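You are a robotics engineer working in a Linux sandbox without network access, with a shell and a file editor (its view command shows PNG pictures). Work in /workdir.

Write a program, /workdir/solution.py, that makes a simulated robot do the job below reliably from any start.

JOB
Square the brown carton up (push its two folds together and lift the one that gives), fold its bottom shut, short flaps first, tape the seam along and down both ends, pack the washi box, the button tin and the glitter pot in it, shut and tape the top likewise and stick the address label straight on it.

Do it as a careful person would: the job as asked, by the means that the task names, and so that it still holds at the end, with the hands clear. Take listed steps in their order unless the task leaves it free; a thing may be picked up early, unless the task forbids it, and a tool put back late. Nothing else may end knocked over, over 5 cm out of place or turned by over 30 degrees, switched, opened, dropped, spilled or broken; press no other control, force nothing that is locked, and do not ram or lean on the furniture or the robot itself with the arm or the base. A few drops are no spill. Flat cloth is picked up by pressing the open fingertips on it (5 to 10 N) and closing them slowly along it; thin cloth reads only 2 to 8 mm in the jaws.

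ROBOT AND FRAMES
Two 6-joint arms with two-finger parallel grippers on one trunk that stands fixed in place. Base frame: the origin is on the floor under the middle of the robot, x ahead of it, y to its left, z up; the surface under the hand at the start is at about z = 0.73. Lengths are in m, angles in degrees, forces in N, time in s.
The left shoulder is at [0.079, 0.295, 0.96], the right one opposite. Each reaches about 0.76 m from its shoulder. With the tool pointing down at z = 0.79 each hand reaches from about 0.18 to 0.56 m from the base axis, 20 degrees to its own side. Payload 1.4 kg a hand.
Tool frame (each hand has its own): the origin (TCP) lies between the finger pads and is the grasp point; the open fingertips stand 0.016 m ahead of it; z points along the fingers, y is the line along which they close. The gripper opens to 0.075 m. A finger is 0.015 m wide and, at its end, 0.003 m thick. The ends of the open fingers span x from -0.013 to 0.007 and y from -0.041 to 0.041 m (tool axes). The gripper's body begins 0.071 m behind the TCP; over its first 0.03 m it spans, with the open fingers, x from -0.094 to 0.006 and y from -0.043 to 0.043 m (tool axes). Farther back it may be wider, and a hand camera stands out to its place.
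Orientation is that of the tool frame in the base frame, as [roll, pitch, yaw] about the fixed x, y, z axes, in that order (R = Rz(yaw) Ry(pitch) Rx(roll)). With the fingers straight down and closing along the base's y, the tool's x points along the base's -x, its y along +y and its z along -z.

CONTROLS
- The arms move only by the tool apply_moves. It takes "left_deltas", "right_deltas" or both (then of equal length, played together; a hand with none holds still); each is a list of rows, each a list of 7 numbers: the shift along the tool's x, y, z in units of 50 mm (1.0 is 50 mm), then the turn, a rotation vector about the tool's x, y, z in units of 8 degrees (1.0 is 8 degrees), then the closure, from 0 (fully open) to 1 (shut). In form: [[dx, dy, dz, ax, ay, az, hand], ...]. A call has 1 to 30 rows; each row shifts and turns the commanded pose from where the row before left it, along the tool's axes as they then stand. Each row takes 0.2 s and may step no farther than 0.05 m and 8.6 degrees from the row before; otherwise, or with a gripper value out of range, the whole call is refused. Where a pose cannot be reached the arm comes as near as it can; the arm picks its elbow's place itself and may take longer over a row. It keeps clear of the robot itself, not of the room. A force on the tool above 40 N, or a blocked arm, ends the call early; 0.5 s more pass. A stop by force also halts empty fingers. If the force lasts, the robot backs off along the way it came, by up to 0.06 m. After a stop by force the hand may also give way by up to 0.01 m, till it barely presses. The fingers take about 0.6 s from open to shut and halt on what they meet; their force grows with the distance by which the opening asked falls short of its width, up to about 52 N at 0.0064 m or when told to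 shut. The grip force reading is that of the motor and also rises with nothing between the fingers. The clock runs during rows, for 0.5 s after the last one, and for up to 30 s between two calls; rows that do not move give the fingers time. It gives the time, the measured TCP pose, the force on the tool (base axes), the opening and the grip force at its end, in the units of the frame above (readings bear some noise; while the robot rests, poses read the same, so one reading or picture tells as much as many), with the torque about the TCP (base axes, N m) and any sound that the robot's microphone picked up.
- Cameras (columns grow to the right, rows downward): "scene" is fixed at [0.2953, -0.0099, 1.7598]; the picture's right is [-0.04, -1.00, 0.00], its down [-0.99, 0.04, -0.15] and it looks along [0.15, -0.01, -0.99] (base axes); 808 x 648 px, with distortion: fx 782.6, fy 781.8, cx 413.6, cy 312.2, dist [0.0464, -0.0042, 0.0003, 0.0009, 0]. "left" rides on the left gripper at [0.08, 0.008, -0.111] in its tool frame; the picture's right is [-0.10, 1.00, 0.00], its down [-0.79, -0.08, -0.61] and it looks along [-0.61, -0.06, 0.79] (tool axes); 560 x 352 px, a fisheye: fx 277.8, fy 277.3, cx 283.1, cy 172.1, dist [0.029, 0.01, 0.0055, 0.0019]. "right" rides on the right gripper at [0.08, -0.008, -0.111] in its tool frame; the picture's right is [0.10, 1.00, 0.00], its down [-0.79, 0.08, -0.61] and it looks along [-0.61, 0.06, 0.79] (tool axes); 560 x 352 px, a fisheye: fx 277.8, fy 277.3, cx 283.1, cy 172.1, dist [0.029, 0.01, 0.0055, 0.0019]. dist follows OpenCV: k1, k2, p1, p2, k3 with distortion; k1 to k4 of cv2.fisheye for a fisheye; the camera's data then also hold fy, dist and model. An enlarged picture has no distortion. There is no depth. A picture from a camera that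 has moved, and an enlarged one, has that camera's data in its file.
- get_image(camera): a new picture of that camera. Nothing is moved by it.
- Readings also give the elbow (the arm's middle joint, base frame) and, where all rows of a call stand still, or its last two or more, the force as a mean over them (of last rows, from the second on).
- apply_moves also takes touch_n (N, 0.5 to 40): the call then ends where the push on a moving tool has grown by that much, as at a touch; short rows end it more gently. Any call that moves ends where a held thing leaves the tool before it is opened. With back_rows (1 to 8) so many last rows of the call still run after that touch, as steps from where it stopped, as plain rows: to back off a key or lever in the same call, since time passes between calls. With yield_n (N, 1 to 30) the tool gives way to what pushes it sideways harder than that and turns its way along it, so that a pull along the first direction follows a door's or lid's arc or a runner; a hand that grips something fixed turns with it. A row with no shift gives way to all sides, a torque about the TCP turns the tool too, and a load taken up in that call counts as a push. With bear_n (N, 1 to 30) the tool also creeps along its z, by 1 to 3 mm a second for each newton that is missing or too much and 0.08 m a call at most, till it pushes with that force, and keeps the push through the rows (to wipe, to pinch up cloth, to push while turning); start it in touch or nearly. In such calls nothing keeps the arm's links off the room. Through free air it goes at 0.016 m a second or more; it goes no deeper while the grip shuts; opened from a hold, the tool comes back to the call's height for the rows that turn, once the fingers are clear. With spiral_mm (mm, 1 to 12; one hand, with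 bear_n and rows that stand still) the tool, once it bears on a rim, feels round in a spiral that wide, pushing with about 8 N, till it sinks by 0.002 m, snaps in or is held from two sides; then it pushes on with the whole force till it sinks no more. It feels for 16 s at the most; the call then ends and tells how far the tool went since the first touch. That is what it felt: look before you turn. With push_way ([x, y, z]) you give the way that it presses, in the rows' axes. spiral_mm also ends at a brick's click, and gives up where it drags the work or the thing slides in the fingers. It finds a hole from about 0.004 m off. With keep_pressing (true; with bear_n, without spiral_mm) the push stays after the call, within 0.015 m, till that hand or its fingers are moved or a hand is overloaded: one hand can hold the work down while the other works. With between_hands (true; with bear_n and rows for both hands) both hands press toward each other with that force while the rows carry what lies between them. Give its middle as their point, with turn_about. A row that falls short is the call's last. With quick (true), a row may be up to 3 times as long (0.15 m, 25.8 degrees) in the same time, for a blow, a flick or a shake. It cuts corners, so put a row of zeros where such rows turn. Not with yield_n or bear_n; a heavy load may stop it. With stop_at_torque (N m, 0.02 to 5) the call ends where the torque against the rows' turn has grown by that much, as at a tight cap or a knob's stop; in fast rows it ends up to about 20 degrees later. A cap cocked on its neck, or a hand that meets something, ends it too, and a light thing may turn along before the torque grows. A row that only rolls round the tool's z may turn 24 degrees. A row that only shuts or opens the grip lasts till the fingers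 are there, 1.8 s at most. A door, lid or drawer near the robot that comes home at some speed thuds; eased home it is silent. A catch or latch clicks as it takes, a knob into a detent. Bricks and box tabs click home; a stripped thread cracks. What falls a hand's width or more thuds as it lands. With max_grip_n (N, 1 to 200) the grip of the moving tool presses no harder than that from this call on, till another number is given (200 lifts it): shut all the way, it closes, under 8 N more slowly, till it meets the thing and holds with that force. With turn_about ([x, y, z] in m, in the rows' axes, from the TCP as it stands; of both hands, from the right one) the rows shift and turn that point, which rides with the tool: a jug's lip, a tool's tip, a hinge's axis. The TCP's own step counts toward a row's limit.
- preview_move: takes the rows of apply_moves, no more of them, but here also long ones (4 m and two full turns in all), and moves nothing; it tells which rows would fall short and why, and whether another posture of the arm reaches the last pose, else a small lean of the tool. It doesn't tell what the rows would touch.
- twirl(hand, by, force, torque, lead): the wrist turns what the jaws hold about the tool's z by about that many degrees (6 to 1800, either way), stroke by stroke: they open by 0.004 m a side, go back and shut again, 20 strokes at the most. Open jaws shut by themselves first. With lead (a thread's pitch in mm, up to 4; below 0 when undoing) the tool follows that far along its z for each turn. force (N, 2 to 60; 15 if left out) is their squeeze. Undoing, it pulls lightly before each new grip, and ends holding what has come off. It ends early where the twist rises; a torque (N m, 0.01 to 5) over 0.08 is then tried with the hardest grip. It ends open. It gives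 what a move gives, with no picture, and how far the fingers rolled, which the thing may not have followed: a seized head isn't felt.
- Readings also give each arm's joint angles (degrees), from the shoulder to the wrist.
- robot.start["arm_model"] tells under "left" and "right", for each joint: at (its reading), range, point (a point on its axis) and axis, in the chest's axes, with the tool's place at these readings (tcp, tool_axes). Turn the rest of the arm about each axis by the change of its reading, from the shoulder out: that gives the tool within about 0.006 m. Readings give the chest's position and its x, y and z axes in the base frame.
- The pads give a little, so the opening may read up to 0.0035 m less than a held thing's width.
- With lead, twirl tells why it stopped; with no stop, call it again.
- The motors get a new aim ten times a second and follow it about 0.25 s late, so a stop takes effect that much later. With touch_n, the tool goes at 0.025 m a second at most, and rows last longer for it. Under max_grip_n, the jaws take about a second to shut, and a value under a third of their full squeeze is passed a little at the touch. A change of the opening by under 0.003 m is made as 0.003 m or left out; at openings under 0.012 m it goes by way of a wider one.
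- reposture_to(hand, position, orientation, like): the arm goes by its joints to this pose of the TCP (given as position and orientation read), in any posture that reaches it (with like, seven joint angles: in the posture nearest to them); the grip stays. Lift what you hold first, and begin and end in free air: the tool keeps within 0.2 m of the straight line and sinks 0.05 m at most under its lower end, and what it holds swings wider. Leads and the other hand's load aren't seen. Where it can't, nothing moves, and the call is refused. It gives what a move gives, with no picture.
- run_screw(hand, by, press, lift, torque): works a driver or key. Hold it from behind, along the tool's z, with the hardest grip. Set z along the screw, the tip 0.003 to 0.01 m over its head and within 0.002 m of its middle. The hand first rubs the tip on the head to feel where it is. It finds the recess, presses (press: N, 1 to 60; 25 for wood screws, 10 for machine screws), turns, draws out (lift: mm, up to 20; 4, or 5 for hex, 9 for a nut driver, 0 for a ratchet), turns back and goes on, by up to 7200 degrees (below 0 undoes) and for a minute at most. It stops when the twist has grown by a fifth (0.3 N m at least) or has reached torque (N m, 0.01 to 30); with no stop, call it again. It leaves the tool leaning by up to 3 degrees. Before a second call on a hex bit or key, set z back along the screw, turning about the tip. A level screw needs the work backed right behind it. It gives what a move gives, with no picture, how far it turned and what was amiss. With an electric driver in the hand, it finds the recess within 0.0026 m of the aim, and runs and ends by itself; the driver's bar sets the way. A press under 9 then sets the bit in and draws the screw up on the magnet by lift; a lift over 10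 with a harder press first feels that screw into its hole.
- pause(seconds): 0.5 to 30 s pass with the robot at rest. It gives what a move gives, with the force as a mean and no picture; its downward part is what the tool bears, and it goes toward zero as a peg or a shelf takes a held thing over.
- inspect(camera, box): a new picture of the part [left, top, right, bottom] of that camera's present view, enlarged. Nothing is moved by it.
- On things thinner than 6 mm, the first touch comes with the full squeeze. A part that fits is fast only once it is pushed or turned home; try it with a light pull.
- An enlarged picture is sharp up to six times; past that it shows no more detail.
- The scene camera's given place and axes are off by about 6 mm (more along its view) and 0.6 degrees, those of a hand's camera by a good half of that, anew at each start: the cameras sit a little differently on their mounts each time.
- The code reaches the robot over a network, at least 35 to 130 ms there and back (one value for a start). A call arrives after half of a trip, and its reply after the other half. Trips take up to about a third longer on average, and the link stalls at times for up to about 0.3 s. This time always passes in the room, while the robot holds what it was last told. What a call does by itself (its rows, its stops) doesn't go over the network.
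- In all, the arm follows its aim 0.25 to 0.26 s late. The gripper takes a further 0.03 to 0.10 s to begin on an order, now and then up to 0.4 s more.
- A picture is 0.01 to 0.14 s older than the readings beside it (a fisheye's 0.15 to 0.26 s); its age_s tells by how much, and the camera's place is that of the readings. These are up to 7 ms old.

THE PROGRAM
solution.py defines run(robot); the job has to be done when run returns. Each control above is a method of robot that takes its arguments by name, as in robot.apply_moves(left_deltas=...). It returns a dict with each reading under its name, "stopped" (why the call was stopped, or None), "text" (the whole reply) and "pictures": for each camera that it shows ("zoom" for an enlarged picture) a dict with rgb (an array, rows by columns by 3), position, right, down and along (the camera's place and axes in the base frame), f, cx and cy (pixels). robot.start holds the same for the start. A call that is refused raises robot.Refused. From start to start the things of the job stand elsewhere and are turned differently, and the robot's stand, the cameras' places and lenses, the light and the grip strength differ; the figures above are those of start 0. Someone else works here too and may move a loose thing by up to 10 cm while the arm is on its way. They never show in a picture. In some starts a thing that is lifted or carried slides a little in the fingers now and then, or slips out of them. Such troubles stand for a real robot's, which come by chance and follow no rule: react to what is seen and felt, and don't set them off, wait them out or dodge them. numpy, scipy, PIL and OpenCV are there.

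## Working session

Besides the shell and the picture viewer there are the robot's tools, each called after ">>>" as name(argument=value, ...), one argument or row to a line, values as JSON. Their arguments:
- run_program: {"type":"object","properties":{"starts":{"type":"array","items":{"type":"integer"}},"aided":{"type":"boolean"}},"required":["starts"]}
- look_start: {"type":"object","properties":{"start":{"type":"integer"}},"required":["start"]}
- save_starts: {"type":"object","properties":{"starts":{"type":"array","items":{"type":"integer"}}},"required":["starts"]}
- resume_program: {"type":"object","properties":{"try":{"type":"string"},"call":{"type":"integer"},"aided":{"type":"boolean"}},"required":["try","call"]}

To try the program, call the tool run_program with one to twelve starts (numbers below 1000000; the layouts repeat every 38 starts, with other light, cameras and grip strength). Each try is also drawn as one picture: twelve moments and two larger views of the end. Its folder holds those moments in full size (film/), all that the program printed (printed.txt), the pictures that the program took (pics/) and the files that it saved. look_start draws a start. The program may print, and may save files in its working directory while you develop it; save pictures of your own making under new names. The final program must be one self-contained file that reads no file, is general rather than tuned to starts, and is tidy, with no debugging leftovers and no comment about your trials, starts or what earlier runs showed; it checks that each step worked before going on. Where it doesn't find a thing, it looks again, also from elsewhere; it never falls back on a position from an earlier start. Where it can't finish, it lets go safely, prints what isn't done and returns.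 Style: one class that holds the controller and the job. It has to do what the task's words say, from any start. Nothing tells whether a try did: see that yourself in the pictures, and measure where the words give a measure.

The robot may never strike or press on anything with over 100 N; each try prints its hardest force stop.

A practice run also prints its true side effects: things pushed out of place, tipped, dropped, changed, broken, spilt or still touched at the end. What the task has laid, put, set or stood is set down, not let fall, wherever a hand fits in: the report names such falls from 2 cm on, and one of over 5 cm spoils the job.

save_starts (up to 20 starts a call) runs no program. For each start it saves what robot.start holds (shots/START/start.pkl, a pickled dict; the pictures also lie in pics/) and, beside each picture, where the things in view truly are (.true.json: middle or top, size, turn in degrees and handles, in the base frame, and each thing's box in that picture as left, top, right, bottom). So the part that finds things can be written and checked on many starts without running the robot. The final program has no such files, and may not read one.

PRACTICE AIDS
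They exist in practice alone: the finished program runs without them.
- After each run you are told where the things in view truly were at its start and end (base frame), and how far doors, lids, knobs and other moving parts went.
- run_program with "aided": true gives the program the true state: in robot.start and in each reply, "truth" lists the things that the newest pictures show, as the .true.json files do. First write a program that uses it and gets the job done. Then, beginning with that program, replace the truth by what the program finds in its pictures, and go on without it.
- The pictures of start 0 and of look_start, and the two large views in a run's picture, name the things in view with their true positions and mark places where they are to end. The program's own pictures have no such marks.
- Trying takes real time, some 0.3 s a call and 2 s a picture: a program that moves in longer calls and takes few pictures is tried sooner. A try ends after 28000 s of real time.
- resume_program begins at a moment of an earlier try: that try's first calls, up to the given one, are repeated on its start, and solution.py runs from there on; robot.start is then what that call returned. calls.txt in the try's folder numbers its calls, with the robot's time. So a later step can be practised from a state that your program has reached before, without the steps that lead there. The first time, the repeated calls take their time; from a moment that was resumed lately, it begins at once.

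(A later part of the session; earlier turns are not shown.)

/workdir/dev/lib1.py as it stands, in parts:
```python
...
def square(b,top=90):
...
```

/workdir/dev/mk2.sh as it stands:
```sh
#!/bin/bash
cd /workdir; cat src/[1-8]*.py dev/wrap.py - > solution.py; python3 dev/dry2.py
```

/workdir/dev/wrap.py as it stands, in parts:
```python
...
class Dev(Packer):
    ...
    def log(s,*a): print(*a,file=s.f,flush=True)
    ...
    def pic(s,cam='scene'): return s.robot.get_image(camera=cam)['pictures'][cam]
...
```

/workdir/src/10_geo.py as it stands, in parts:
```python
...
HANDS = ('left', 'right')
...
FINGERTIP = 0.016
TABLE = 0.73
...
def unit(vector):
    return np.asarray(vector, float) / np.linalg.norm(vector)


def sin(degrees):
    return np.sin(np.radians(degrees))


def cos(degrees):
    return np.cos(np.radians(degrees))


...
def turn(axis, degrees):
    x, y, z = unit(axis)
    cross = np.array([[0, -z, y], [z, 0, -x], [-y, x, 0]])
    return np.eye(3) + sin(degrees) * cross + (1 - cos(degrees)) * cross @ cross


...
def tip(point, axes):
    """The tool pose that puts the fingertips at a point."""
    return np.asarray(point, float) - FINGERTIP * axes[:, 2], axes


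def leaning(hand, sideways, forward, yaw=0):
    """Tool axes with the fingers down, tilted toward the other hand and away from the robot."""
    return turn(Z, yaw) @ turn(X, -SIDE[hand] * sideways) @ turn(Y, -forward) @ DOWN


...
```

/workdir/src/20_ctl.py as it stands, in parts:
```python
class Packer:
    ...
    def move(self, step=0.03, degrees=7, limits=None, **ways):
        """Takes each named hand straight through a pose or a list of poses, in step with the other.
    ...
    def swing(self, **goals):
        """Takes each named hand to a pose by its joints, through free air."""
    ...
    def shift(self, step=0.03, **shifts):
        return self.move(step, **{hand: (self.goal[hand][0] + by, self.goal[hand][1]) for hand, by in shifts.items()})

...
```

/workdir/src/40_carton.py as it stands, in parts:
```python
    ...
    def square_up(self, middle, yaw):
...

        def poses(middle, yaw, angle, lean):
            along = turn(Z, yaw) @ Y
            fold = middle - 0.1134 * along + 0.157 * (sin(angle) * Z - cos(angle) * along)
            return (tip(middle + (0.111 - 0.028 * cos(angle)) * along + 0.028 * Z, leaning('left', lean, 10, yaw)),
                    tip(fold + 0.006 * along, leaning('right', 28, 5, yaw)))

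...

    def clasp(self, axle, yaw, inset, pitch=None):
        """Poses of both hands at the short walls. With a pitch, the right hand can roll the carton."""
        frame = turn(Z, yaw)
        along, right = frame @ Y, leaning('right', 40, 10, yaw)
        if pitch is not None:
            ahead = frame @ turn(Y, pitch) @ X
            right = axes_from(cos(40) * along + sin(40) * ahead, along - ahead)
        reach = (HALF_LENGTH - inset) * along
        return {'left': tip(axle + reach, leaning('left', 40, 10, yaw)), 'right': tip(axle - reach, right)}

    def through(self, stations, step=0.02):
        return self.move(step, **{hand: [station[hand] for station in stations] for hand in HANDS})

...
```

View /workdir/start0/pics/000_scene.png

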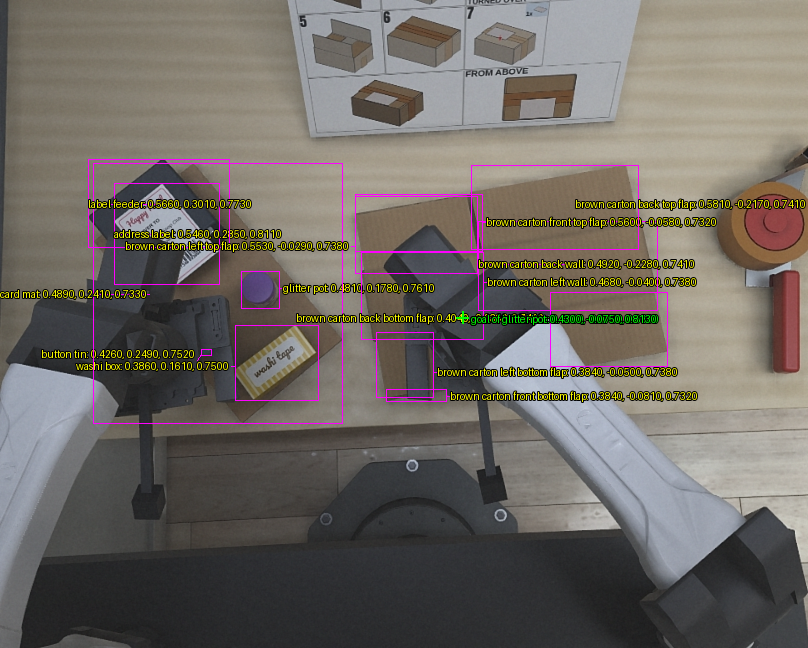

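```bash
cd /workdir; cat dev/lib1.py; cat shots/22/pics/000_scene.true.json | head -c 5000
```

```text
import pickle, json
class Bot:
    def __init__(s,robot):
        s.robot=robot;s.r=robot.start;s.f=open('log.txt','w');s.n=0
        s.cmd={h:s.pose(h) for h in('left','right')}
        s.g={h:(0.0 if s.r[h+'_opening']>0.07 else 1.0) for h in s.cmd}
        s.st={};s.bias={h:(np.zeros(3),np.eye(3)) for h in s.cmd};s.truth={};s.watch=['brown carton']
        s.take(s.r)
    def log(s,*a):
        print(*a,file=s.f,flush=True)
    def take(s,r):
        if 'left_position' in r: s.r=r
        s.save()
        for t in r.get('truth',[]): s.truth[t['name']]=t
        return r
    def save(s):
        s.st[s.n]={k:v for k,v in s.r.items() if k not in('pictures','text','truth')}|{'truth':list(s.truth.values()),'cmd':dict(s.cmd),'g':dict(s.g),'bias':dict(s.bias)};pickle.dump(s.st,open('state.pkl','wb'))
    def pose(s,h): return np.array(s.r[h+'_position'],float),rpy(s.r[h+'_orientation'])
    def rows(s,h,pts):
        p,R=s.cmd[h];out=[]
        for p1,R1,g in pts:
            out.append([float(v) for v in(*(R.T@(p1-p)/0.05),*(rotvec(R.T@R1)/8),g)]);p,R=p1,R1
        return out
    def path(s,left=None,right=None,step=0.025,ang=6,tag='',**kw):
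        W={h:w for h,w in(('left',left),('right',right)) if w is not None}
        pts={h:[] for h in W};cur={h:(*s.cmd[h],s.g[h]) for h in W}
        for i in range(max(len(w) for w in W.values())):
            nxt={}
            for h,w in W.items():
                t=w[min(i,len(w)-1)]
                nxt[h]=(cur[h][0] if t[0] is None else np.array(t[0],float),cur[h][1] if len(t)<2 or t[1] is None else t[1],cur[h][2] if len(t)<3 else t[2])
                p,R,k=ease(h,*nxt[h][:2]);nxt[h]=(p,R,nxt[h][2])
                if k>2: s.log('   eased',h,k)
            n=max(1,*[int(np.ceil(max(np.linalg.norm(nxt[h][0]-cur[h][0])/step,np.linalg.norm(rotvec(cur[h][1].T@nxt[h][1]))/ang)-1e-6)) for h in W])
            for h in W:
                rv=rotvec(cur[h][1].T@nxt[h][1])
                for k in range(1,n+1):
                    pts[h].append((cur[h][0]+(nxt[h][0]-cur[h][0])*k/n,cur[h][1]@Rot.from_rotvec(rv*k/n,degrees=True).as_matrix(),nxt[h][2]))
            cur=nxt
        for h in W:
            for p,R,g in pts[h]:
                if margin(h,p,R)<-0.5:
                    s.log('UNREACHABLE',tag,h,p,np.round(joints(h,p,R)[0]),joints(h,p,R)[1]);raise SystemExit
        for i in range(0,len(pts[h]),30):
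            s.n+=1;r=s.take(s.robot.apply_moves(**{h+'_deltas':s.rows(h,pts[h][i:i+30]) for h in W},**kw))
            for h in W:
                p,R,g=pts[h][i:i+30][-1];s.cmd[h]=(p,R);s.g[h]=g
                if any(k.startswith(h+' hand out') for k in r): s.cmd[h]=s.pose(h)
            if r['stopped'] or 'bear_n' in kw or 'yield_n' in kw:
                for h in W: s.cmd[h]=s.pose(h)
                if r['stopped']: break
        s.save();s.show(tag,W)
        return r
    def go(s,left=None,right=None,**kw):
        return s.path(None if left is None else [left],None if right is None else [right],**kw)
    def swing(s,left=None,right=None,**kw):
        W={h:w for h,w in(('left',left),('right',right)) if w is not None}
        Q={h:(np.clip(joints(h,*s.cmd[h])[0],LIM[:,0]+1,LIM[:,1]-1),joints(h,np.array(w[0],float),w[1])[0]) for h,w in W.items()}
        for n in range(1,200):
            P={h:[s.cmd[h]]+[fk(h,a+(c-a)*k/n) for k in range(1,n+1)] for h,(a,c) in Q.items()}
            if all(np.linalg.norm(u[0]-v[0])<0.04 and np.linalg.norm(rotvec(u[1].T@v[1]))<8 for p in P.values() for u,v in zip(p,p[1:])): break
        return s.path(**{h:[(*u,W[h][2] if len(W[h])>2 else s.g[h]) for u in P[h][1:]] for h in W},step=0.045,ang=8.4,**kw)
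    def grip(s,h,g,**kw):
        return s.go(**{h:(None,None,g)},**kw)
    def show(s,tag='',hands=('left','right')):
        r=s.r
        for h in hands:
            p,R=s.pose(h)
            s.log(f"{s.n:3d} {r['clock']:.1f} {tag} {h[0]} ",np.round(p*1000).astype(int),'e',np.round((p-s.cmd[h][0])*1000).astype(int),np.round(rotvec(R@s.cmd[h][1].T)).astype(int),'F',np.round(r[h+'_contact_force']).astype(int),'o',r[h+'_opening'],'q',[round(v) for i,v in enumerate(r[h+'_joint angles']) if i!=2],r['stopped'] or '',*[f'{k[:16]}:{v}' for k,v in r.items() if k not in KNOWN and not k.startswith(('left_','right_','chest')) and 'allow' not in k])
    def pic(s,cam='scene'):
        s.n+=1
        return s.take(s.robot.get_image(camera=cam))['pictures'][cam]
    def zoom(s,box,cam='scene'):
        s.n+=1
        return s.take(s.robot.inspect(camera=cam,box=[int(v) for v in box]))['pictures']['zoom']
    def zoom_at(s,p,size):
        c=SC[0];d=np.array(p)-c['position'];z=d@c['along'];u=c['cx']+c['f']*(d@c['right'])/z;v=c['cy']+c['f']*(d@c['down'])/z;w=c['f']*size/z/2
        return s.zoom([max(0,u-w),max(0,v-w*.8),min(808,u+w),min(648,v+w*.8)])
    def angles(s,tag=''):
        T=s.truth;n=lambda k:round(T.get('brown carton '+k,{}).get('now',-999))
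        s.log('     ',tag,'wall',n('left wall'),'B(l,r,f,b)',[n(k+' bottom flap') for k in('left','right','front','back')],'T',[n(k+' top flap') for k in('left','right','front','back')],*[(T[k]['centre'],T[k].get('yaw'),T[k].get('tilt')) for k in s.watch if k in T])
KNOWN={'cmd','g','bias','stopped','text','clock','truth','pictures','arm_model'}
SC=[]
def begin(robot,run=None,call=0):
    b=Bot(robot);b.n=call
    if run:
        import glob
        st=pickle.load(open(glob.glob(f'/workdir/runs/{run:03d}_*/state.pkl')[0],'rb'))[call]
        if type(robot).__name__=='Fake': robot.r.update(st);b.r=dict(robot.r)
        b.g=st['g'];b.bias=st['bias'];setcmd(b,**st['cmd']);b.truth={t['name']:t for t in st['truth']}
    SC.append(pickle.load(open('/workdir/shots/22/start.pkl','rb'))['pictures']['scene'] if call else robot.start['pictures']['scene'])
    return b
ROLLER=np.array([0.231,-0.034,0])
def grasp_R(beta,rev): return rot(Y,-beta)@(rot(Z,180) if rev else np.eye(3))@DOWN
def gun_tool(roller,s,phi,beta,rev,ug=0.03):
    f=np.radians(phi);u=-np.cos(f)*Z-np.sin(f)*s;v=-np.cos(f)*s+np.sin(f)*Z;G=np.column_stack([u,v,np.cross(u,v)])
    return roller+G@(np.array([ug,0,0])-ROLLER),G@grasp_R(beta,rev)
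def look(hand,cam,target,off=25,roll=0):
    cam=np.array(cam,float);d=unit(np.array(target)-cam)
    R=frame(d,x=-Z if abs(d[2])<0.98 else -X)@rot(Z,roll)@rot(Y,off)
    return cam-R@[0.08,0.008 if hand=='left' else -0.008,-0.111],R
def zoom_hand(b,hand,p,size):
    pp,R=b.pose(hand);m=1 if hand=='left' else -1
    d=R.T@(np.array(p)-pp)-[0.08,0.008*m,-0.111]
    x,y,z=d@[-0.1*m,1,0],d@[-0.79,-0.08*m,-0.61],d@[-0.61,-0.06*m,0.79]
    r=np.hypot(x,y);t=np.arctan2(r,z);u,v=283+278*t*x/r,172+278*t*y/r;w=278*size/np.linalg.norm(d)/2
    return b.zoom([max(0,u-w),max(0,v-w*.63),min(560,u+w),min(352,v+w*.63)],hand)
def tip(p,R,g=1): return (np.array(p,float)-0.016*R[:,2],R,g)
def shift(b,h,d,**kw): return b.go(**{h:(b.cmd[h][0]+np.array(d,float),)},**kw)
def settle(b,h,p,n=3,tol=0.001,mask=(1,1,1)):
    for i in range(n):
        e=(np.array(p)-b.pose(h)[0])*mask
        if np.linalg.norm(e)<tol: break
        shift(b,h,e,tag='settle')
def hover(b,h,gap=0.002):
    R=b.cmd[h][1]
    shift(b,h,-0.035*Z,step=0.002,touch_n=4,tag='touch')
    p=b.pose(h)[0];b.go(**{h:(p+0.003*Z,R)})
    settle(b,h,p+gap*Z,mask=(0,0,1),tol=0.0007)
def plant(b,h,lag=0.004,n=10,d=-Z,st=0.004):
    e0=None
    for i in range(n):
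        shift(b,h,st*d,tag='plant')
        e=(b.cmd[h][0]-b.pose(h)[0])@d
        e0=e if e0 is None else min(e0,e+0.001)
        if i and e-e0>lag: return True
    return False
def hover(b,h,gap=0.002):
    plant(b,h)
    p=b.pose(h)[0]+0.001*Z
    shift(b,h,(p[2]+gap+0.002-b.cmd[h][0][2])*Z)
    settle(b,h,p+gap*Z,mask=(0,0,1),tol=0.0007)
def square(b,top=90):
    t=b.truth['brown carton'];c=np.array(t['centre']);c[2]=0.73;C=rot(Z,t['yaw']+90);ey=C@Y
    RL=C@rot(X,-32)@rot(Y,-10)@DOWN;RR=C@rot(X,32)@rot(Y,-5)@DOWN
    lf=c+0.11*ey;rf=c-0.27*ey
    b.go(left=tip(lf+0.02*ey+0.15*Z,RL),right=tip(rf-0.02*ey+0.15*Z,RR))
    b.go(left=tip(lf+0.02*ey+0.012*Z,RL),right=tip(rf-0.02*ey+0.012*Z,RR))
    plant(b,'left');hover(b,'right',0.006)
    shift(b,'right',ey*0.04,step=0.005)
    shift(b,'right',ey*0.04+0.003*Z,step=0.005);b.angles()
    p0=b.pose('right')[0]
    for a in(10,20,30,45,60,75,top):
        k=np.radians(a);pre=np.interp(a,[10,30,60],[0.036,0.02,0.012])
        b.go(right=(p0+0.16*((1-np.cos(k))*ey+(np.sin(k)-0.035)*Z)+pre*ey+np.interp(a,[10,60],[0.008,-0.002])*Z,),step=0.008);b.angles()
def side_pose(h,c,yaw,phi,t,gap,g=1):
    C=rot(Z,yaw);n=C@Y*(1 if h=='right' else -1);m=C@rot(Y,phi)@X
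    k=np.radians(t);R=frame(np.cos(k)*n+np.sin(k)*m,x=np.sin(k)*n-np.cos(k)*m)
    return tip(c-n*(0.117+gap),R,g)
def both(c,yaw,phi,t,gap,g=1): return {h:side_pose(h,np.array(c,float),yaw,phi,t,gap,g) for h in('left','right')}
def carton_frame(b):
    T=b.truth
    return {k:(T['brown carton '+k]['centre'],T['brown carton '+k]['axis']) for k in('left wall','right wall','back wall') if 'brown carton '+k in T}
def pitched(p,C=np.eye(3),cam=1):
    k=np.radians(p);return frame(C@[np.cos(k),0,-np.sin(k)],x=cam*C@Y)
def stand_up(b,crease,yaw,goal,hand='right',cam=-1,L=0.176):
    C=rot(Z,yaw);ex=C@X
    def held(cr,p,g=1,d=0.06): R=pitched(p,C,cam);return (cr-d*R[:,2],R,g)
    R=pitched(50,C,cam);edge=crease-0.08*ex
    p0=edge+0.03*ex+0.012*Z
    b.swing(**{hand:(p0-0.07*ex+0.04*Z,R,0)})
    b.go(**{hand:(p0-0.05*ex,R,0)});b.go(**{hand:(p0,R,0)},step=0.01);b.angles()
    b.go(**{hand:held(crease+0.005*Z,50,0.5)},step=0.008);b.angles()
    b.go(**{hand:held(crease+0.005*Z,50,1)},max_grip_n=20);b.angles();b.pic()
    E=np.array([goal[0]-0.083,goal[1],0.73]);r=np.hypot(L,0.163);a0=np.degrees(np.arctan2(0.163,L))
    at=lambda a,dr=0:E+(r+dr)*(-np.cos(np.radians(a0+a))*X+np.sin(np.radians(a0+a))*Z)
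    b.go(**{hand:held(crease+0.05*Z-0.04*ex,60)},step=0.015);b.angles()
    C=np.eye(3)
    b.go(**{hand:held(at(30),80)},step=0.015);b.angles();b.pic()
    for a in(45,60,75,90):
        b.go(**{hand:held(at(a,-0.002),80 if a<70 else 75)},step=0.015);b.angles()
    b.pic()
    b.grip(hand,0.5);b.go(**{hand:(b.cmd[hand][0]-0.05*b.cmd[hand][1][:,2],)});b.pic();b.angles()
def lean(h,phi,t,cam,yaw=0):
    C=rot(Z,yaw);n=C@Y*(1 if h=='right' else -1);m=C@rot(Y,phi)@X;k=np.radians(t)
    return frame(np.cos(k)*n+np.sin(k)*m,x=cam*(np.sin(k)*n-np.cos(k)*m))
def gun_grasp(h,yaw,beta,rev,ug=0.035):
    G=rot(Z,yaw);return np.array([h[0],h[1],0.752])+G@[ug,0,0],G@grasp_R(beta,rev)
def take_gun(b,h,yaw,beta,rev):
    p,R=gun_grasp(h,yaw,beta,rev)
    b.swing(right=(p+0.14*Z,R,0.2));b.go(right=(p+0.05*Z,R));settle(b,'right',p+0.05*Z,n=1)
    shift(b,'right',-0.05*Z,step=0.015);b.grip('right',1,max_grip_n=200)
def turn_gun(b,h,yaw,h2,yaw2):
    take_gun(b,h,yaw,15,0)
    p,R=gun_grasp(h2,yaw2,15,0);b.go(right=(p+0.004*Z,R),step=0.015,ang=5)
    b.grip('right',0.2);shift(b,'right',0.14*Z)
def setcmd(b,**k):
    for h,w in k.items():
        b.cmd[h]=(np.array(w[0],float),w[1])
        if len(w)>2: b.g[h]=w[2]
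        if type(b.robot).__name__=='Fake': b.robot.r[h+'_position']=list(w[0]);b.robot.r[h+'_orientation']=list(Rot.from_matrix(w[1]).as_euler('xyz',degrees=True))
def gun_log(b,s=Y):
    t=b.truth.get('red tape gun')
    if not t or 'handles' not in t: return b.log('no gun')
    h=np.array(t['handles'][0]);d=unit(np.array(t['centre'])-h);w=unit(np.cross(s,Z))
    w=b.pose('right')[1]@GRASP[0].T@Z;w=unit(w-d*(w@d));u=rot(w,-10.8)@d;v=np.cross(w,u)
    b.log('      gun h',h,'roller',h+0.231*u-0.034*v,'phi',round(np.degrees(np.arctan2(-u@s,-u[2]))),'side',round(np.degrees(np.arcsin(u@np.cross(Z,s))),1))
GRASP=[grasp_R(20,1)]

def biased(b,h,w): return (w[0]+b.bias[h][0],b.bias[h][1]@w[1],*w[2:])
def trim(b,h,w,n=1):
    for i in range(n):
        p,R=b.pose(h);b.bias[h]=(b.cmd[h][0]-p,b.cmd[h][1]@R.T)
        b.go(**{h:biased(b,h,w)},tag='trim')
def look_best(hand,cam,target,g=0):
    return (*max((look(hand,cam,target,off,roll) for off in(15,25,35) for roll in range(-180,180,15)),key=lambda w:margin(hand,*w)),g)
def carton(b):
    T=b.truth;t=T['brown carton inside'];return np.array([*t['top'][:2],0.911 if t['top'][2]>0.87 else 0.831]),(t['yaw']+180)%180-90
TURNS=[rot(a,2*k) for a in(X,Y,Z,X+Y,X-Y,X+Z,X-Z,Y+Z,Y-Z) for k in(1,-1)]
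def ease(h,p,R,need=3):
    t=p+0.016*R[:,2]
    for i in range(30):
        if margin(h,t-0.016*R[:,2],R)>=need: break
        R=max((Q@R for Q in TURNS),key=lambda Q:margin(h,t-0.016*Q[:,2],Q))
    return t-0.016*R[:,2],R,i*2
{"time_s": 0.0, "things": [{"name": "brown carton", "centre": [0.484, -0.094, 0.732], "size": [0.22, 0.096, 0.004], "yaw": -91.0, "tilt": 0, "foot_top_z": [0.73, 0.733], "box": [314, 315, 436, 448]}, {"name": "washi box", "centre": [0.57, 0.227, 0.75], "size": [0.1, 0.046, 0.028], "yaw": -108.0, "tilt": 0, "foot_top_z": [0.736, 0.764], "box": [174, 169, 260, 254]}, {"name": "brown carton inside", "top": [0.442, -0.094, 0.813], "size": [0.208, 0.148], "yaw": -91.0}, {"name": "button tin", "centre": [0.664, 0.248, 0.752], "size": [0.052, 0.052, 0.032], "yaw": -95.0, "tilt": 0, "foot_top_z": [0.736, 0.768], "box": [218, 119, 264, 167]}, {"name": "glitter pot", "centre": [0.641, 0.162, 0.761], "size": [0.042, 0.042, 0.05], "yaw": -105.0, "tilt": 0, "foot_top_z": [0.736, 0.786], "box": [271, 159, 310, 206]}, {"name": "address label", "centre": [0.765, 0.175, 0.811], "size": [0.076, 0.114, 0.0], "yaw": -105.0, "tilt": 0, "foot_top_z": [0.81, 0.812], "box": [271, 30, 381, 127]}, {"name": "brown carton left bottom flap", "centre": [0.4, -0.063, 0.738], "handles": [[0.367, -0.088, 0.739]], "moves": "turns", "axis": [-0.01, -1.0, 0.03], "pivot": [0.44, -0.063, 0.738], "now": 0.0, "shut_open": [90.0, 0.0], "box": [297, 382, 435, 508]}, {"name": "brown carton front bottom flap", "centre": [0.395, -0.093, 0.732], "handles": [[0.364, -0.057, 0.732]], "moves": "turns", "axis": [0.01, 1.0, 0.0], "pivot": [0.436, -0.093, 0.732], "now": 0.0, "shut_open": [90.0, 0.0], "box": [336, 447, 448, 538]}, {"name": "brown carton back bottom flap", "centre": [0.393, -0.253, 0.741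], "handles": [[0.361, -0.288, 0.741]], "moves": "turns", "axis": [-0.01, -1.0, 0.0], "pivot": [0.434, -0.253, 0.741], "now": 0.0, "shut_open": [90.0, 0.0], "box": [405, 449, 614, 612]}, {"name": "brown carton left wall", "centre": [0.485, -0.064, 0.738], "moves": "turns", "axis": [-1.0, 0.01, 0.0], "pivot": [0.484, -0.144, 0.739], "now": 2.0, "shut_open": [90.0, 0.0], "box": [315, 316, 472, 445]}, {"name": "brown carton back wall", "centre": [0.482, -0.254, 0.741], "moves": "turns", "axis": [-1.0, 0.01, 0.0], "pivot": [0.481, -0.364, 0.739], "now": 178.0, "shut_open": [90.0, 0.0], "box": [435, 373, 653, 545]}, {"name": "brown carton left top flap", "centre": [0.57, -0.065, 0.738], "handles": [[0.602, -0.065, 0.738]], "moves": "turns", "axis": [0.01, 1.0, -0.03], "pivot": [0.529, -0.065, 0.738], "now": 0.0, "shut_open": [90.0, 0.0], "box": [356, 263, 501, 375]}, {"name": "brown carton front top flap", "centre": [0.573, -0.095, 0.732], "handles": [[0.605, -0.096, 0.732]], "moves": "turns", "axis": [-0.01, -1.0, 0.0], "pivot": [0.532, -0.095, 0.732], "now": 0.0, "shut_open": [90.0, 0.0], "box": [389, 261, 506, 375]}, {"name": "brown carton back top flap", "centre": [0.571, -0.255, 0.741], "handles": [[0.603, -0.255, 0.741]], "moves": "turns", "axis": [0.01, 1.0, 0.0], "pivot": [0.53, -0.255, 0.741], "now": 0.0, "shut_open": [90.0, 0.0], "box": [477, 316, 678, 463]}]}
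```

```bash
cd /workdir; for r in 017 020 022 026 030 032 033 037; do echo "=== $r"; sed -n '/^def run/,$p' runs/${r}_start22/solution.py; done
```

```text
=== 017
def run(robot):
    b=begin(robot)
    RR=b.cmd['right'][1];p90=np.array([0.487,-0.19,0.905])
    shift(b,'left',[0,0.03,0.03]);shift(b,'left',[0,0.12,0.2])
    def at(a,r=0): k=np.radians(a);return p90+[0,-(0.16+r)*np.cos(k),(0.16+r)*np.sin(k)-0.16]
    for top,wait in((115,0),(115,10),(135,0),(155,0)):
        b.path(right=[(at(a,-0.003),) for a in range(100,top+1,5)],step=0.01);b.angles()
        if wait: robot.pause(seconds=wait)
        for a in range(top-15,74,-10):
            b.go(right=(at(a,-0.003),),step=0.01);b.angles()
    b.go(right=(at(50,0.03),));b.pic();b.angles()
=== 020
def run(robot):
    b=begin(robot)
    stand_up(b,np.array([0.446,-0.135,0.889]),-1,[0.44,-0.17])
=== 022
def run(robot):
    b=begin(robot);b.watch=['brown carton back wall']
    shift(b,'right',0.02*Z)
    c=np.array([0.42,-0.108,0.907])
    R={'right':rot(X,25)@rot(Y,-15)@DOWN,'left':rot(X,-30)@rot(Y,-15)@DOWN}
    def at(h,a,r=0.06):
        k=np.radians(a);n=Y if h=='right' else -Y
        return tip(c-0.111*n+r*(np.sin(k)*n+np.cos(k)*Z),R[h])
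    def arc(A,**kw): b.path(**{h:[at(h,a) for a in A] for h in R},**kw);b.angles()
    b.swing(**{h:at(h,-25,0.12) for h in R})
    arc([-35])
    for top in(45,85,115,140):
        arc(list(range(-20,top+1,15))+[top],step=0.012)
        if top>100: b.pic()
        arc(range(top,-21,-15),step=0.02)
    b.pic()
=== 026
def run(robot):
    b=begin(robot);b.watch=['brown carton back wall']
    c=np.array([0.441,-0.11,0.908])
    b.go(left=(b.cmd['left'][0]+[0,0.04,0.1],),right=(b.cmd['right'][0]+[0,-0.0,0.08],))
    R={'right':lean('right',82,48,1),'left':rot(X,-30)@rot(Y,-3)@DOWN}
    def at(h,a,r=0.06,y=0):
        k=np.radians(a);n=X if h=='left' else -X
        return tip(c-0.082*n+r*(np.sin(k)*n+np.cos(k)*Z)+y*Y,R[h])
    L=lambda u,v:tip(c+[-0.082+u,0.06,v],R['left'])
    bar=c+[0.035,0.052,0]
    b.swing(left=L(-0.05,0.13),right=tip(bar+0.14*Z,R['right']));b.angles()
    b.go(left=L(-0.04,0.075),right=tip(bar-0.02*Z,R['right']),step=0.015);b.angles()
    for u,v in((-0.02,0.058),(-0.005,0.05),(0.015,0.042),(0.035,0.032)):
        b.go(left=L(u,v),step=0.008);b.angles()
    b.pic()
    b.go(right=tip(bar+[0.01,-0.03,0.12],R['right']));b.angles()
    b.path(left=[L(0.045,0.015),L(0.05,-0.012)],step=0.012);b.angles()
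    R['right']=lean('right',75,50,1)
    b.go(right=at('right',-20,0.12,-0.03));b.go(right=at('right',-30,0.07,-0.03));b.angles()
    b.path(right=[at('right',a,0.06,-0.03) for a in(-15,0,15,30,45,60,75,90,98)],step=0.012);b.angles();b.pic()
    b.go(left=(b.cmd['left'][0]+0.1*Z,),right=(b.cmd['right'][0]+0.1*Z,));b.angles()
    b.pic()
=== 030
def run(robot):
    b=begin(robot);b.watch=['brown carton back wall','brown carton right wall']
    c=np.array([0.446,-0.11,0.908])
    R={'right':lean('right',82,48,1),'left':rot(X,-30)@rot(Y,-3)@DOWN}
    L=lambda u,v,y=0.06:tip(c+[-0.087+u,y,v],R['left'])
    bar=c+[0.03,0.052,0]
    setcmd(b,left=L(0.035,0.032),right=tip(bar-0.02*Z,R['right']))
    b.go(right=tip(bar+[0.01,-0.04,0.12],R['right']));b.angles()
    F=lambda u,v,p=22,y=0.025:tip(c+[0.082-u,y,v],rot(X,30)@rot(Y,-p)@DOWN)
    b.swing(right=F(0.0,0.14,30,-0.02))
    b.path(right=[F(-0.035,0.11,28),F(-0.035,0.06)]);b.angles()
    b.path(right=[F(-0.01,0.06),F(0.02,0.055),F(0.045,0.04,15)],step=0.012);b.angles();b.pic()
    b.path(left=[L(0.05,0.025),L(0.058,0.0),L(0.058,-0.025)],right=[F(0.055,0.02,12),F(0.06,0,10),F(0.06,-0.025,10)],step=0.012);b.angles();b.pic()
    b.go(left=(b.cmd['left'][0]+[-0.02,0,0.11],),right=F(0.03,0.1,20));b.angles()
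    b.go(right=(b.cmd['right'][0]+[-0.05,-0.2,0.0],))
    b.log(carton_frame(b));b.pic()
    turn_gun(b,[0.456,-0.455],-21,[0.42,-0.6],35)
    b.pic();b.log(b.truth.get('red tape gun'));b.log(carton_frame(b))
=== 032
def run(robot):
    b=begin(robot,None,122);b.watch=['brown carton back wall','brown carton right wall']
    c=np.array([0.452,-0.114,0.911]);yaw=-6;C=rot(Z,yaw);s=C@Y
    G=lambda a,v,phi:biased(b,'right',gun_tool(c+a*s+v*Z,s,phi,20,1,0.035))
    setcmd(b,left=tip(c-0.012*Z,lean('left',72,45,-1,yaw),0),right=(*G(-0.2,-0.04,0),1))
    c=np.array([0.47,-0.122,0.911])
    RL=lean('left',91,42,-1,yaw)
    b.go(left=tip(c+[-0.01,0.01,0.05],lean('left',80,42,-1,yaw),0));b.angles()
    b.go(left=tip(c+[0.003,0.01,0.04],RL,0));b.angles()
    b.go(left=tip(c+[0,0.01,-0.012],RL,0),step=0.01);b.angles();b.pic();b.pic('left')
    trim(b,'right',gun_tool(c-0.15*s-0.055*Z,s,-8,20,1,0.035),2);b.pic();gun_log(b,s)
    b.go(right=G(-0.10,-0.055,-8),step=0.01);b.zoom_at(c-0.11*s,0.2);gun_log(b,s);b.angles()
    b.go(right=G(-0.10,0,-5),step=0.01);b.zoom_at(c-0.11*s,0.2);gun_log(b,s);b.angles()
    b.path(right=[G(-0.10,0.012,0),G(-0.08,0.008,5)],step=0.01);b.zoom_at(c-0.11*s,0.2);gun_log(b,s);b.angles()
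    b.go(right=G(-0.05,0.004,5),step=0.01);b.zoom_at(c-0.11*s,0.2);gun_log(b,s);b.angles();b.pic('left')
=== 033
def run(robot):
    b=begin(robot,32,139);b.watch=['brown carton right wall']
    c=np.array([0.474,-0.117,0.911]);yaw=-5;C=rot(Z,yaw);s=C@Y
    G=lambda a,v,phi:biased(b,'right',gun_tool(c+a*s+v*Z,s,phi,20,1,0.035))
    def see(): b.zoom_at(c-0.11*s,0.2);gun_log(b,s);b.angles()
    b.go(right=G(-0.06,0.045,5));b.pic('left')
    b.go(right=G(-0.16,0.04,-5));see()
    b.go(right=G(-0.15,-0.055,-8))
    b.go(right=G(-0.075,-0.055,-8),step=0.01);see()
    b.go(right=G(-0.075,-0.02,-8),step=0.005);see()
    b.go(right=G(-0.16,-0.02,-8),step=0.01);see();b.pic()
=== 037
def run(robot):
    b=begin(robot,36,167);b.watch=[]
    c=np.array([0.472,-0.147,0.911]);yaw=-4;s=rot(Z,yaw)@Y
    G=lambda a,v,phi,x=-0.05,tw=0:biased(b,'right',gun_tool(c+a*s+v*Z+(x-0.012)*X,rot(Z,tw)@s,phi,20,1,0.035))
    def see(a=0.0): b.zoom_at(c+a*s,0.36);gun_log(b,s);b.log('      c',*carton(b))
    b.path(right=[G(0.16,0.05,20,0,20),G(-0.09,0.05,5)])
    b.go(right=G(-0.09,-0.012,5),step=0.01);b.go(right=G(-0.06,-0.012,5),step=0.01)
    b.path(right=[G(-0.06,0.025,5),G(-0.04,0.025,5),G(-0.04,-0.012,5)],step=0.012);b.go(right=G(-0.01,-0.012,5),step=0.01)
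    b.path(right=[G(-0.01,0.025,5),G(0.035,0.025,5),G(0.035,-0.012,5)],step=0.012);b.go(right=G(0.06,-0.012,5),step=0.01)
    for p in(-15,-30,-40,-50): b.go(right=G(0.06,-0.005,p),ang=4)
    see()
    b.go(right=G(0.075,0.03,-50),step=0.01);b.go(right=G(0.09,0.06,-40),step=0.01);b.go(right=G(0.13,0.1,20,-0.03,15));see()
    b.go(right=G(-0.05,0.04,50,0,5));b.go(right=G(-0.05,-0.015,50,0,5),step=0.01);b.go(right=G(-0.015,-0.015,50,0,5),step=0.01)
    b.go(right=G(-0.015,-0.02,75,0,10));b.go(right=G(0.02,-0.02,75,0,10),step=0.01);see()
    b.go(right=G(0.02,0.045,75,0,10),step=0.01);b.go(right=G(0.02,0.075,60,0,10),step=0.01);b.go(right=G(0.02,0.11,60,0,15),step=0.01);see()
```

```bash
cd /workdir; dev/lg 60 200 047; cat dev/geo.py; cat dev/cam.py
```

```text
runs/047_start22
 2 4 square_up:mo r [477 -379 758] e [-2 2 3] [0 0 0] F [-1 -1 2] o 0 m 25 
 3 5 square_up:tr l [488 30 756] e [2 -2 1] [0 0 0] F [-9 4 1] o 0 m 8 
 3 5 square_up:tr r [479 -381 755] e [0 0 0] [0 0 0] F [-6 3 1] o 0 m 26 
 4 6 square_up:sh l [486 32 743] e [0 0 2] [0 0 0] F [0 1 1] o 0 m 9 
 4 6 square_up:sh r [480 -381 742] e [1 0 1] [0 0 0] F [0 0 2] o 0 m 28 
 5 7 plant:sh l [488 32 739] e [1 0 2] [0 0 0] F [0 1 3] o 0 m 9 
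 6 8 plant:sh l [487 32 734] e [1 0 1] [0 0 0] F [-8 4 2] o 0 m 10 
 7 8 plant:sh l [488 32 731] e [2 0 2] [0 0 0] F [0 1 5] o 0 m 10 
 8 9 plant:sh l [488 32 731] e [1 0 6] [0 0 0] F [5 -2 10] o 0 m 10 
 9 10 plant:sh r [481 -381 737] e [2 0 0] [0 0 0] F [-1 0 1] o 0 m 28 
 10 11 plant:sh r [481 -381 734] e [2 0 1] [0 0 0] F [0 1 2] o 0 m 29 
 11 11 plant:sh r [481 -381 729] e [2 0 0] [0 0 0] F [-1 0 2] o 0 m 29 
 12 12 plant:sh r [481 -381 728] e [2 0 3] [0 0 0] F [-5 1 9] o 0 m 30 
 13 13 plant:sh r [481 -381 727] e [2 0 6] [0 0 0] F [-4 0 12] o 0 m 30 
 14 14 catch_fol:mo r [482 -391 738] e [3 0 0] [0 0 0] F [-5 3 2] o 0 m 27 
 15 15 catch_fol:sh r [479 -386 735] e [0 0 -3] [0 0 0] F [5 -2 -1] o 0 m 27 
 16 16 catch_fol:tr r [478 -386 736] e [-1 0 -3] [0 0 0] F [7 -3 -2] o 0 m 27 
 17 17 catch_fol:sh r [477 -381 735] e [-2 0 -3] [0 0 0] F [7 -4 -2] o 0 m 28 
 18 18 catch_fol:tr r [480 -381 738] e [1 0 0] [0 0 0] F [6 -2 -2] o 0 m 28 
 19 20 catch_fol:sh r [480 -343 737] e [0 -16 -2] [-4 0 1] F [4 -7 2] o 0 m 34 
 wall 2 B [0,?,0,0] T [0,?,0,0] [0.442,-0.076,0.814] -91.0 0
 20 25 raise_fol:mo l [486 29 731] e [-1 -2 6] [0 1 0] F [-6 7 8] o 0 m 9 
 20 25 raise_fol:mo r [485 -299 846] e [5 -2 0] [-1 -1 0] F [2 -5 0] o 0 m 18 
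 wall 46 B [0,?,0,0] T [0,?,0,0] [0.444,-0.079,0.814] -90.0 0
 21 26 square_up:mo l [487 31 731] e [-1 -1 6] [0 0 0] F [2 0 8] o 0 m 9 
 21 26 square_up:mo r [479 -281 862] e [-2 -11 -4] [-4 0 1] F [6 -4 0] o 0 m 25 
 wall 54 B [0,?,0,0] T [0,?,0,0] [0.441,-0.078,0.815] -91.0 1
 22 27 square_up:mo l [475 44 755] e [-11 13 -8] [4 3 -1] F [5 -1 -3] o 0 m 50 
 wall 51 B [0,?,0,0] T [0,?,0,0] [0.431,-0.07,0.826] -86.0 7
 23 29 square_up:mo l [456 8 740] e [-4 19 -18] [6 1 0] F [5 1 -5] o 0 m 63 
 23 29 square_up:mo r [462 -249 886] e [2 -8 0] [-2 -1 0] F [5 -5 4] o 0 m 27 
 wall 76 B [0,?,0,0] T [0,?,0,0] [0.415,-0.102,0.817] -88.0 2
 24 32 square_up:mo l [469 82 965] e [9 2 -5] [1 -2 1] F [0 1 -2] o 0 m 33 
 wall 56 B [0,?,0,0] T [0,?,0,0] [0.421,-0.054,0.964] -90.0 36
 25 35 square_up:mo r [461 -121 844] e [1 -5 3] [-1 0 1] F [-1 -1 1] o 0 m 44 
 wall 101 B [0,?,0,0] T [0,?,0,0] [0.419,-0.024,0.898] -91.0 72
 26 39 square_up:mo r [463 -309 869] e [3 -3 3] [-2 0 -1] F [-6 1 0] o 0 m 24 
 wall 28 B [0,?,1,0] T [0,?,1,-1] [0.409,0.055,0.829] -88.0 9
 27 40 square_up:sh r [467 -350 907] e [7 -4 1] [-2 -2 -1] F [-6 2 -1] o 0 m 10 
 28 get_image scene
{'name': 'brown carton', 'centre': [0.451, 0.069, 0.748], 'size': [0.22, 0.096, 0.004], 'yaw': -88.0, 'tilt': 9, 'foot_top_z': [0.73, 0.767]}
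 29 42 roll_over:sw l [443 213 928] e [-2 1 -2] [1 1 1] F [5 1 0] o 0 m 34 
 29 42 roll_over:sw r [455 -117 918] e [-2 -2 -12] [-2 2 0] F [2 1 -3] o 56 m 28 
 wall 28 B [0,1,1,0] T [0,1,1,-1] [0.409,0.055,0.829] -88.0 9
 30 44 roll_over:mo l [442 199 811] e [-4 2 1] [0 1 0] F [0 0 2] o 0 m 49 
 30 44 roll_over:mo r [453 -100 806] e [-4 0 -4] [0 2 0] F [-1 0 2] o 56 m 2 
 wall 19 B [0,1,1,0] T [0,1,1,-1] [0.408,0.059,0.831] -87.0 10
 31 45 roll_over:tr l [448 197 809] e [2 0 -1] [0 0 0] F [-2 0 2] o 0 m 48 
 31 45 roll_over:tr r [457 -100 815] e [1 0 5] [-1 -1 0] F [0 0 -4] o 56 m 5 
 wall 19 B [0,1,1,0] T [0,1,1,-1] [0.408,0.061,0.83] -87.0 9
 32 46 roll_over:mo l [448 137 810] e [0 -4 0] [-1 0 -1] F [3 0 -1] o 0 m 51 
 32 46 roll_over:mo r [455 -41 814] e [1 1 4] [0 -2 1] F [-1 -1 3] o 56 m 4 
 wall 18 B [0,1,1,0] T [0,1,1,-1] [0.41,0.068,0.831] -88.0 10
 33 51 through:mo l [459 -29 857] e [-1 -1 2] [0 0 0] F [-1 0 2] o 0 m 59 
 33 51 through:mo r [464 -210 862] e [4 1 7] [0 -1 0] F [0 1 2] o 56 m 20 
 34 53 roll_over:mo l [467 22 852] e [7 -2 -3] [0 -1 1] F [5 -2 -1] o 0 m 56 
 34 53 roll_over:mo r [467 -262 860] e [7 2 5] [0 -2 -1] F [-5 2 1] o 56 m 10 
 35 54 roll_over:mo l [470 40 948] e [10 -3 -2] [0 -2 1] F [0 -1 -2] o 0 m 45 
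 35 54 roll_over:mo r [462 -282 951] e [2 1 1] [-1 0 0] F [5 -2 0] o 56 m 12 
 36 get_image scene
exec(open('/workdir/dev/kin.py').read());exec(open('/workdir/dev/lib1.py').read())
def seg(a,b,r,n=8): return [(a+(b-a)*k/n,r) for k in range(n+1)]
def hand_pts(p,R,g=1):
    w=0.0375*(1-g);S=[]
    for m in(1,-1):
        t=np.array([0,m*(w+0.002),0.012])
        S+=seg(t,np.array([0,m*(w+0.012),-0.06]),0.008,4)+seg(t,np.array([-0.086,m*(w+0.012),-0.064]),0.008,6)
        S+=seg(np.array([-0.008,m*0.03,-0.085]),np.array([-0.08,m*0.03,-0.085]),0.016,3)
    S+=seg(np.array([-0.044,0,-0.1]),np.array([-0.044,0,-0.166]),0.04,2)+seg(np.array([0,0,-0.125]),np.array([0.07,0,-0.12]),0.008,4)+[(np.array([0.088,0,-0.12]),0.02)]
    return [(p+R@c,r) for c,r in S]
def arm_pts(h,p,R,g=1):
    q=np.radians(joints(h,p,R)[0]);m=1 if h=='right' else -1;A=rot(Z,np.degrees(m*q[0]));S=np.array([0.06,-0.3*m,0.96])
    j2=S+A@[0.02,0,0];el=j2+A@[0.264*np.sin(q[1]),0,0.264*np.cos(q[1])];e=q[1]+q[2]-0.24018
    j4=el+A@[0.25224*np.sin(e),0,0.25224*np.cos(e)];j5=p-0.1664*R[:,2]-0.044*R[:,0]
    return seg(j2,el,0.045)+seg(el,j4,0.042)+seg(j4,j5,0.042,2)+hand_pts(p,R,g)
def gun_pts(p,R,beta=20,rev=1,ug=0.035):
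    G=R@grasp_R(beta,rev).T;o=p-G@[ug,0,0]
    S=seg(np.array([-0.05,0,0]),np.array([0.06,0,0]),0.02,5)+[(np.array([0.126+0.03*np.cos(k),0.027+0.03*np.sin(k),0]),0.03) for k in np.arange(8)*np.pi/4]+seg(np.array([0.17,0,0]),ROLLER,0.024,3)
    return [(o+G@c,r) for c,r in S]
def gap(A,B):
    a=np.array([c for c,r in A]);b=np.array([c for c,r in B])
    return (np.linalg.norm(a[:,None]-b[None],axis=2)-np.array([r for c,r in A])[:,None]-np.array([r for c,r in B])[None]).min()
import json,numpy as np,cv2
from PIL import Image
def load(f):
    c=json.load(open(f.replace('.png','.json')));c={k:(np.array(v) if isinstance(v,list) else v) for k,v in c.items()}
    c['rgb']=np.array(Image.open(f).convert('RGB'));return c
def project(c,P):
    d=np.asarray(P,float)-c['position'];x,y,z=d@c['right'],d@c['down'],d@c['along']
    k=c.get('dist')
    if c.get('model')=='fisheye':
        r=np.hypot(x,y)+1e-12;t=np.arctan2(r,z);s=t*(1+k[0]*t**2+k[1]*t**4+k[2]*t**6+k[3]*t**8)/r;a,b=x*s,y*s
    else:
        a,b=x/z,y/z
        if k is not None:
            r=a*a+b*b;s=1+k[0]*r+k[1]*r*r+k[4]*r**3
            a,b=a*s+2*k[2]*a*b+k[3]*(r+2*a*a),b*s+k[2]*(r+2*b*b)+2*k[3]*a*b
    return np.stack([c['cx']+c['f']*a,c['cy']+c.get('fy',c['f'])*b],-1)
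def ortho(c,o,u,v,ur,vr,res):
    U,V=np.meshgrid(np.arange(ur[0],ur[1],res),np.arange(vr[1],vr[0],-res))
    m=project(c,np.array(o)+U[...,None]*np.array(u)+V[...,None]*np.array(v)).astype(np.float32)
    return cv2.remap(c['rgb'],m[...,0],m[...,1],cv2.INTER_LINEAR)
def grid(im,ur,vr,res,g=0.02):
    im=im.copy()
    for u in np.arange(np.ceil(ur[0]/g)*g,ur[1],g):
        x=int(round((u-ur[0])/res));im[:,x]=im[:,x]//2+[0,120,120];cv2.putText(im,f'{u*1000:.0f}',(x+1,10),0,0.35,(0,0,255))
    for v in np.arange(np.ceil(vr[0]/g)*g+1e-6,vr[1],g):
        y=min(im.shape[0]-1,int(round((vr[1]-v)/res)));im[y]=im[y]//2+[0,120,120];cv2.putText(im,f'{v*1000:.0f}',(0,y-1),0,0.35,(0,0,255))
    return im
```

```bash
cd /workdir; cat dev/lay.py; python3 - <<'E'
import re
s=open('src/40_carton.py').read()
a=s.index("        def poses(middle, yaw, angle, lean):");b=s.index("    def clasp(")
s=s[:a].rstrip()+'''
        self.bend_square(yaw)

    def bend_square(self, yaw):
        """Slides the half-open tube to the work place and bends it past square, so that it springs back to square."""
        def rim(angle):
            return 0.16 * (sin(angle) * Z - cos(angle) * Y)

        goal = {hand: self.goal[hand][0] + FINGERTIP * self.goal[hand][1][:, 2] for hand in HANDS}
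        hinge = goal['right'] - turn(Z, yaw) @ rim(45)
        foot = turn(Z, -yaw) @ (goal['left'] + 0.012 * Z - hinge)
        way = self.place * [1, 1, 0] - 0.108 * Y + hinge[2] * Z - hinge

        def station(part, angle, lean, squeeze, press):
            heading, at = yaw * (1 - part), hinge + part * way
            frame = turn(Z, heading)
            return {'left': (*tip(at + frame @ foot, leaning('left', lean, 8 * part, heading)), -squeeze * frame @ Y),
                    'right': (*tip(at + frame @ rim(angle), leaning('right', 20 + 12 * part, 5 * part, heading)),
                              frame @ (squeeze * Y - press * unit(rim(angle))))}

        self.through([station(0, 58, 8, 3, 0), station(0.5, 64, 18, 3, 0), station(1, 72, 30, 3, 0),
                      station(1, 85, 34, 1, 3), station(1, 95, 36, 0, 5)], 0.012)
        self.shift(left=0.035 * Y + 0.02 * Z)
        self.shift(left=0.09 * Y + 0.2 * Z)
        self.move(0.012, right=[station(1, angle, 0, 0, 5)['right'] for angle in (105, 115, 125, 135)])
        self.move(0.015, right=[station(1, angle, 0, 0, 4)['right'] for angle in (120, 105, 90)])
        self.move(right=[station(1, angle, 0, 0, -6)['right'] for angle in (80, 60)])

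'''+s[b:]
open('src/40_carton.py','w').write(s)
E
dev/mk2.sh <<'E'
def run(robot):
    b=Dev(robot,47,20);b.place=np.array([0.46,-0.15,TABLE])
    b.bend_square(-1)
    b.swing(right=tip([0.4,-0.42,1.0],leaning('right',20,10)));b.pic();b.log(b.truth['brown carton'])
E
```

```text
import json,glob,numpy as np,cv2,pickle,sys
sys.path.insert(0,'/workdir/dev')
from cam import *
ims=[]
for s in range(38):
    c=load(f'/workdir/shots/{s}/pics/000_scene.png')
    T={}
    for k in('scene','left','right'):
        for t in json.load(open(f'/workdir/shots/{s}/pics/000_{k}.true.json'))['things']: T[t['name']]=t
    res=0.005
    im=ortho(c,[0,0,0.745],[0,-1,0],[1,0,0],(-0.45,0.8),(0.15,0.85),res)
    im=np.clip(im*(140/np.median(im[im.sum(2)>0])),0,255).astype(np.uint8)
    px=lambda p:(int((-p[1]+0.45)/res),int((0.85-p[0])/res))
    def rect(c,yaw,u,v,col):
        a=np.radians(yaw);e=np.array([np.cos(a),np.sin(a)]);f=np.array([-e[1],e[0]])
        cv2.polylines(im,[np.array([px(np.array(c[:2])+e*i+f*j) for i,j in((u[0],v[0]),(u[1],v[0]),(u[1],v[1]),(u[0],v[1]))])],True,col)
    for n,t in T.items():
        if n=='brown carton': rect(t['centre'],t['yaw'],(-0.11,0.27),(-0.128,0.128),(0,255,0))
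        elif n in('washi box','button tin','glitter pot','label feeder','red tape gun'): rect(t['centre'],t['yaw'],(-t['size'][0]/2,t['size'][0]/2),(-t['size'][1]/2,t['size'][1]/2),(0,0,255))
    cv2.putText(im,str(s),(2,12),0,0.45,(255,255,0));ims.append(im)
ims+=[ims[0]*0]*4
Image.fromarray(np.vstack([np.hstack(ims[i:i+6]) for i in range(0,42,6)])).save('/workdir/tmp/m.png')
dry ok 7 calls 16 s
```

>>> resume_program(
  try="047_start22",
  call=20,
  aided=true,
)

```text
start 22: the program ran to its end; ended at 41 s after 8 calls; force stops 0; side effects: none; picture: runs/048_start22/film.png
truly, at the start (base frame, m): brown carton middle [0.484, -0.094, 0.732], turned -91.0 degrees; washi box middle [0.57, 0.227, 0.75], turned -108.0 degrees; brown carton inside top [0.442, -0.094, 0.813], turned -91.0 degrees; button tin middle [0.664, 0.248, 0.752], turned -95.0 degrees; glitter pot middle [0.641, 0.162, 0.761], turned -105.0 degrees; address label middle [0.765, 0.175, 0.811], turned -105.0 degrees; brown carton left bottom flap middle [0.4, -0.063, 0.738], turned to 0.0 degrees (shut 90.0, open 0.0); brown carton front bottom flap middle [0.395, -0.093, 0.732], turned to 0.0 degrees (shut 90.0, open 0.0); brown carton back bottom flap middle [0.393, -0.253, 0.741], turned to 0.0 degrees (shut 90.0, open 0.0); brown carton left wall middle [0.485, -0.064, 0.738], turned to 2.0 degrees (shut 90.0, open 0.0); brown carton back wall middle [0.482, -0.254, 0.741], turned to 178.0 degrees (shut 90.0, open 0.0); brown carton left top flap middle [0.57, -0.065, 0.738], turned to 0.0 degrees (shut 90.0, open 0.0); brown carton front top flap middle [0.573, -0.095, 0.732], turned to 0.0 degrees (shut 90.0, open 0.0); brown carton back top flap middle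 [0.571, -0.255, 0.741], turned to 0.0 degrees (shut 90.0, open 0.0)
truly, at the end (base frame, m): brown carton middle [0.467, -0.169, 0.732], turned -89.0 degrees; washi box middle [0.57, 0.227, 0.75], turned -108.0 degrees; brown carton inside top [0.425, -0.17, 0.813], turned -89.0 degrees; button tin middle [0.664, 0.248, 0.752], turned -95.0 degrees; glitter pot middle [0.641, 0.162, 0.761], turned -105.0 degrees; address label middle [0.765, 0.175, 0.811], turned -105.0 degrees; brown carton right wall middle [0.47, -0.304, 0.81], turned to 73.4 degrees (shut 90.0, open 0.0); brown carton right bottom flap middle [0.385, -0.306, 0.81], turned to 0.0 degrees (shut 90.0, open 0.0); brown carton back wall middle [0.468, -0.215, 0.889], turned to 106.6 degrees (shut 90.0, open 0.0); brown carton left wall middle [0.465, -0.08, 0.811], turned to 73.4 degrees (shut 90.0, open 0.0); brown carton back bottom flap middle [0.379, -0.217, 0.889], turned to 0.0 degrees (shut 90.0, open 0.0); brown carton right top flap middle [0.555, -0.302, 0.81], turned to -0.0 degrees (shut 90.0, open 0.0); brown carton left top flap middle [0.55, -0.078, 0.811], turned to 0.0 degrees (shut 90.0, open 0.0); brown carton left bottom flap middle [0.38, -0.083, 0.811], turned to 0.0 degrees (shut 90.0, open 0.0); brown carton back top flap middle [0.557, -0.213, 0.889], turned to 0.0 degrees (shut 90.0, open 0.0); red tape gun middle [0.55, -0.472, 0.759], turned -20.0 degrees
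truly, parts that move: brown carton left bottom flap turns from 90 (shut) to 0 (open) degrees: 0 at the start, 0 to 0 on the way, 0 at the end; brown carton front bottom flap turns from 90 (shut) to 0 (open) degrees: 0 at the start, 0 to 0.2 on the way, 0.2 at the end; brown carton back bottom flap turns from 90 (shut) to 0 (open) degrees: 0 at the start, 0 to 0 on the way, 0 at the end; brown carton left wall turns from 90 (shut) to 0 (open) degrees: 2 at the start, 2 to 135 on the way, 73.4 at the end; brown carton back wall turns from 90 (shut) to 0 (open) degrees: 178 at the start, 45 to 178 on the way, 106.6 at the end; brown carton left top flap turns from 90 (shut) to 0 (open) degrees: 0 at the start, 0 to 0 on the way, 0 at the end; brown carton front top flap turns from 90 (shut) to 0 (open) degrees: 0 at the start, 0 to 0 on the way, 0 at the end; brown carton back top flap turns from 90 (shut) to 0 (open) degrees: 0 at the start, 0 to 0 on the way, 0 at the end
```

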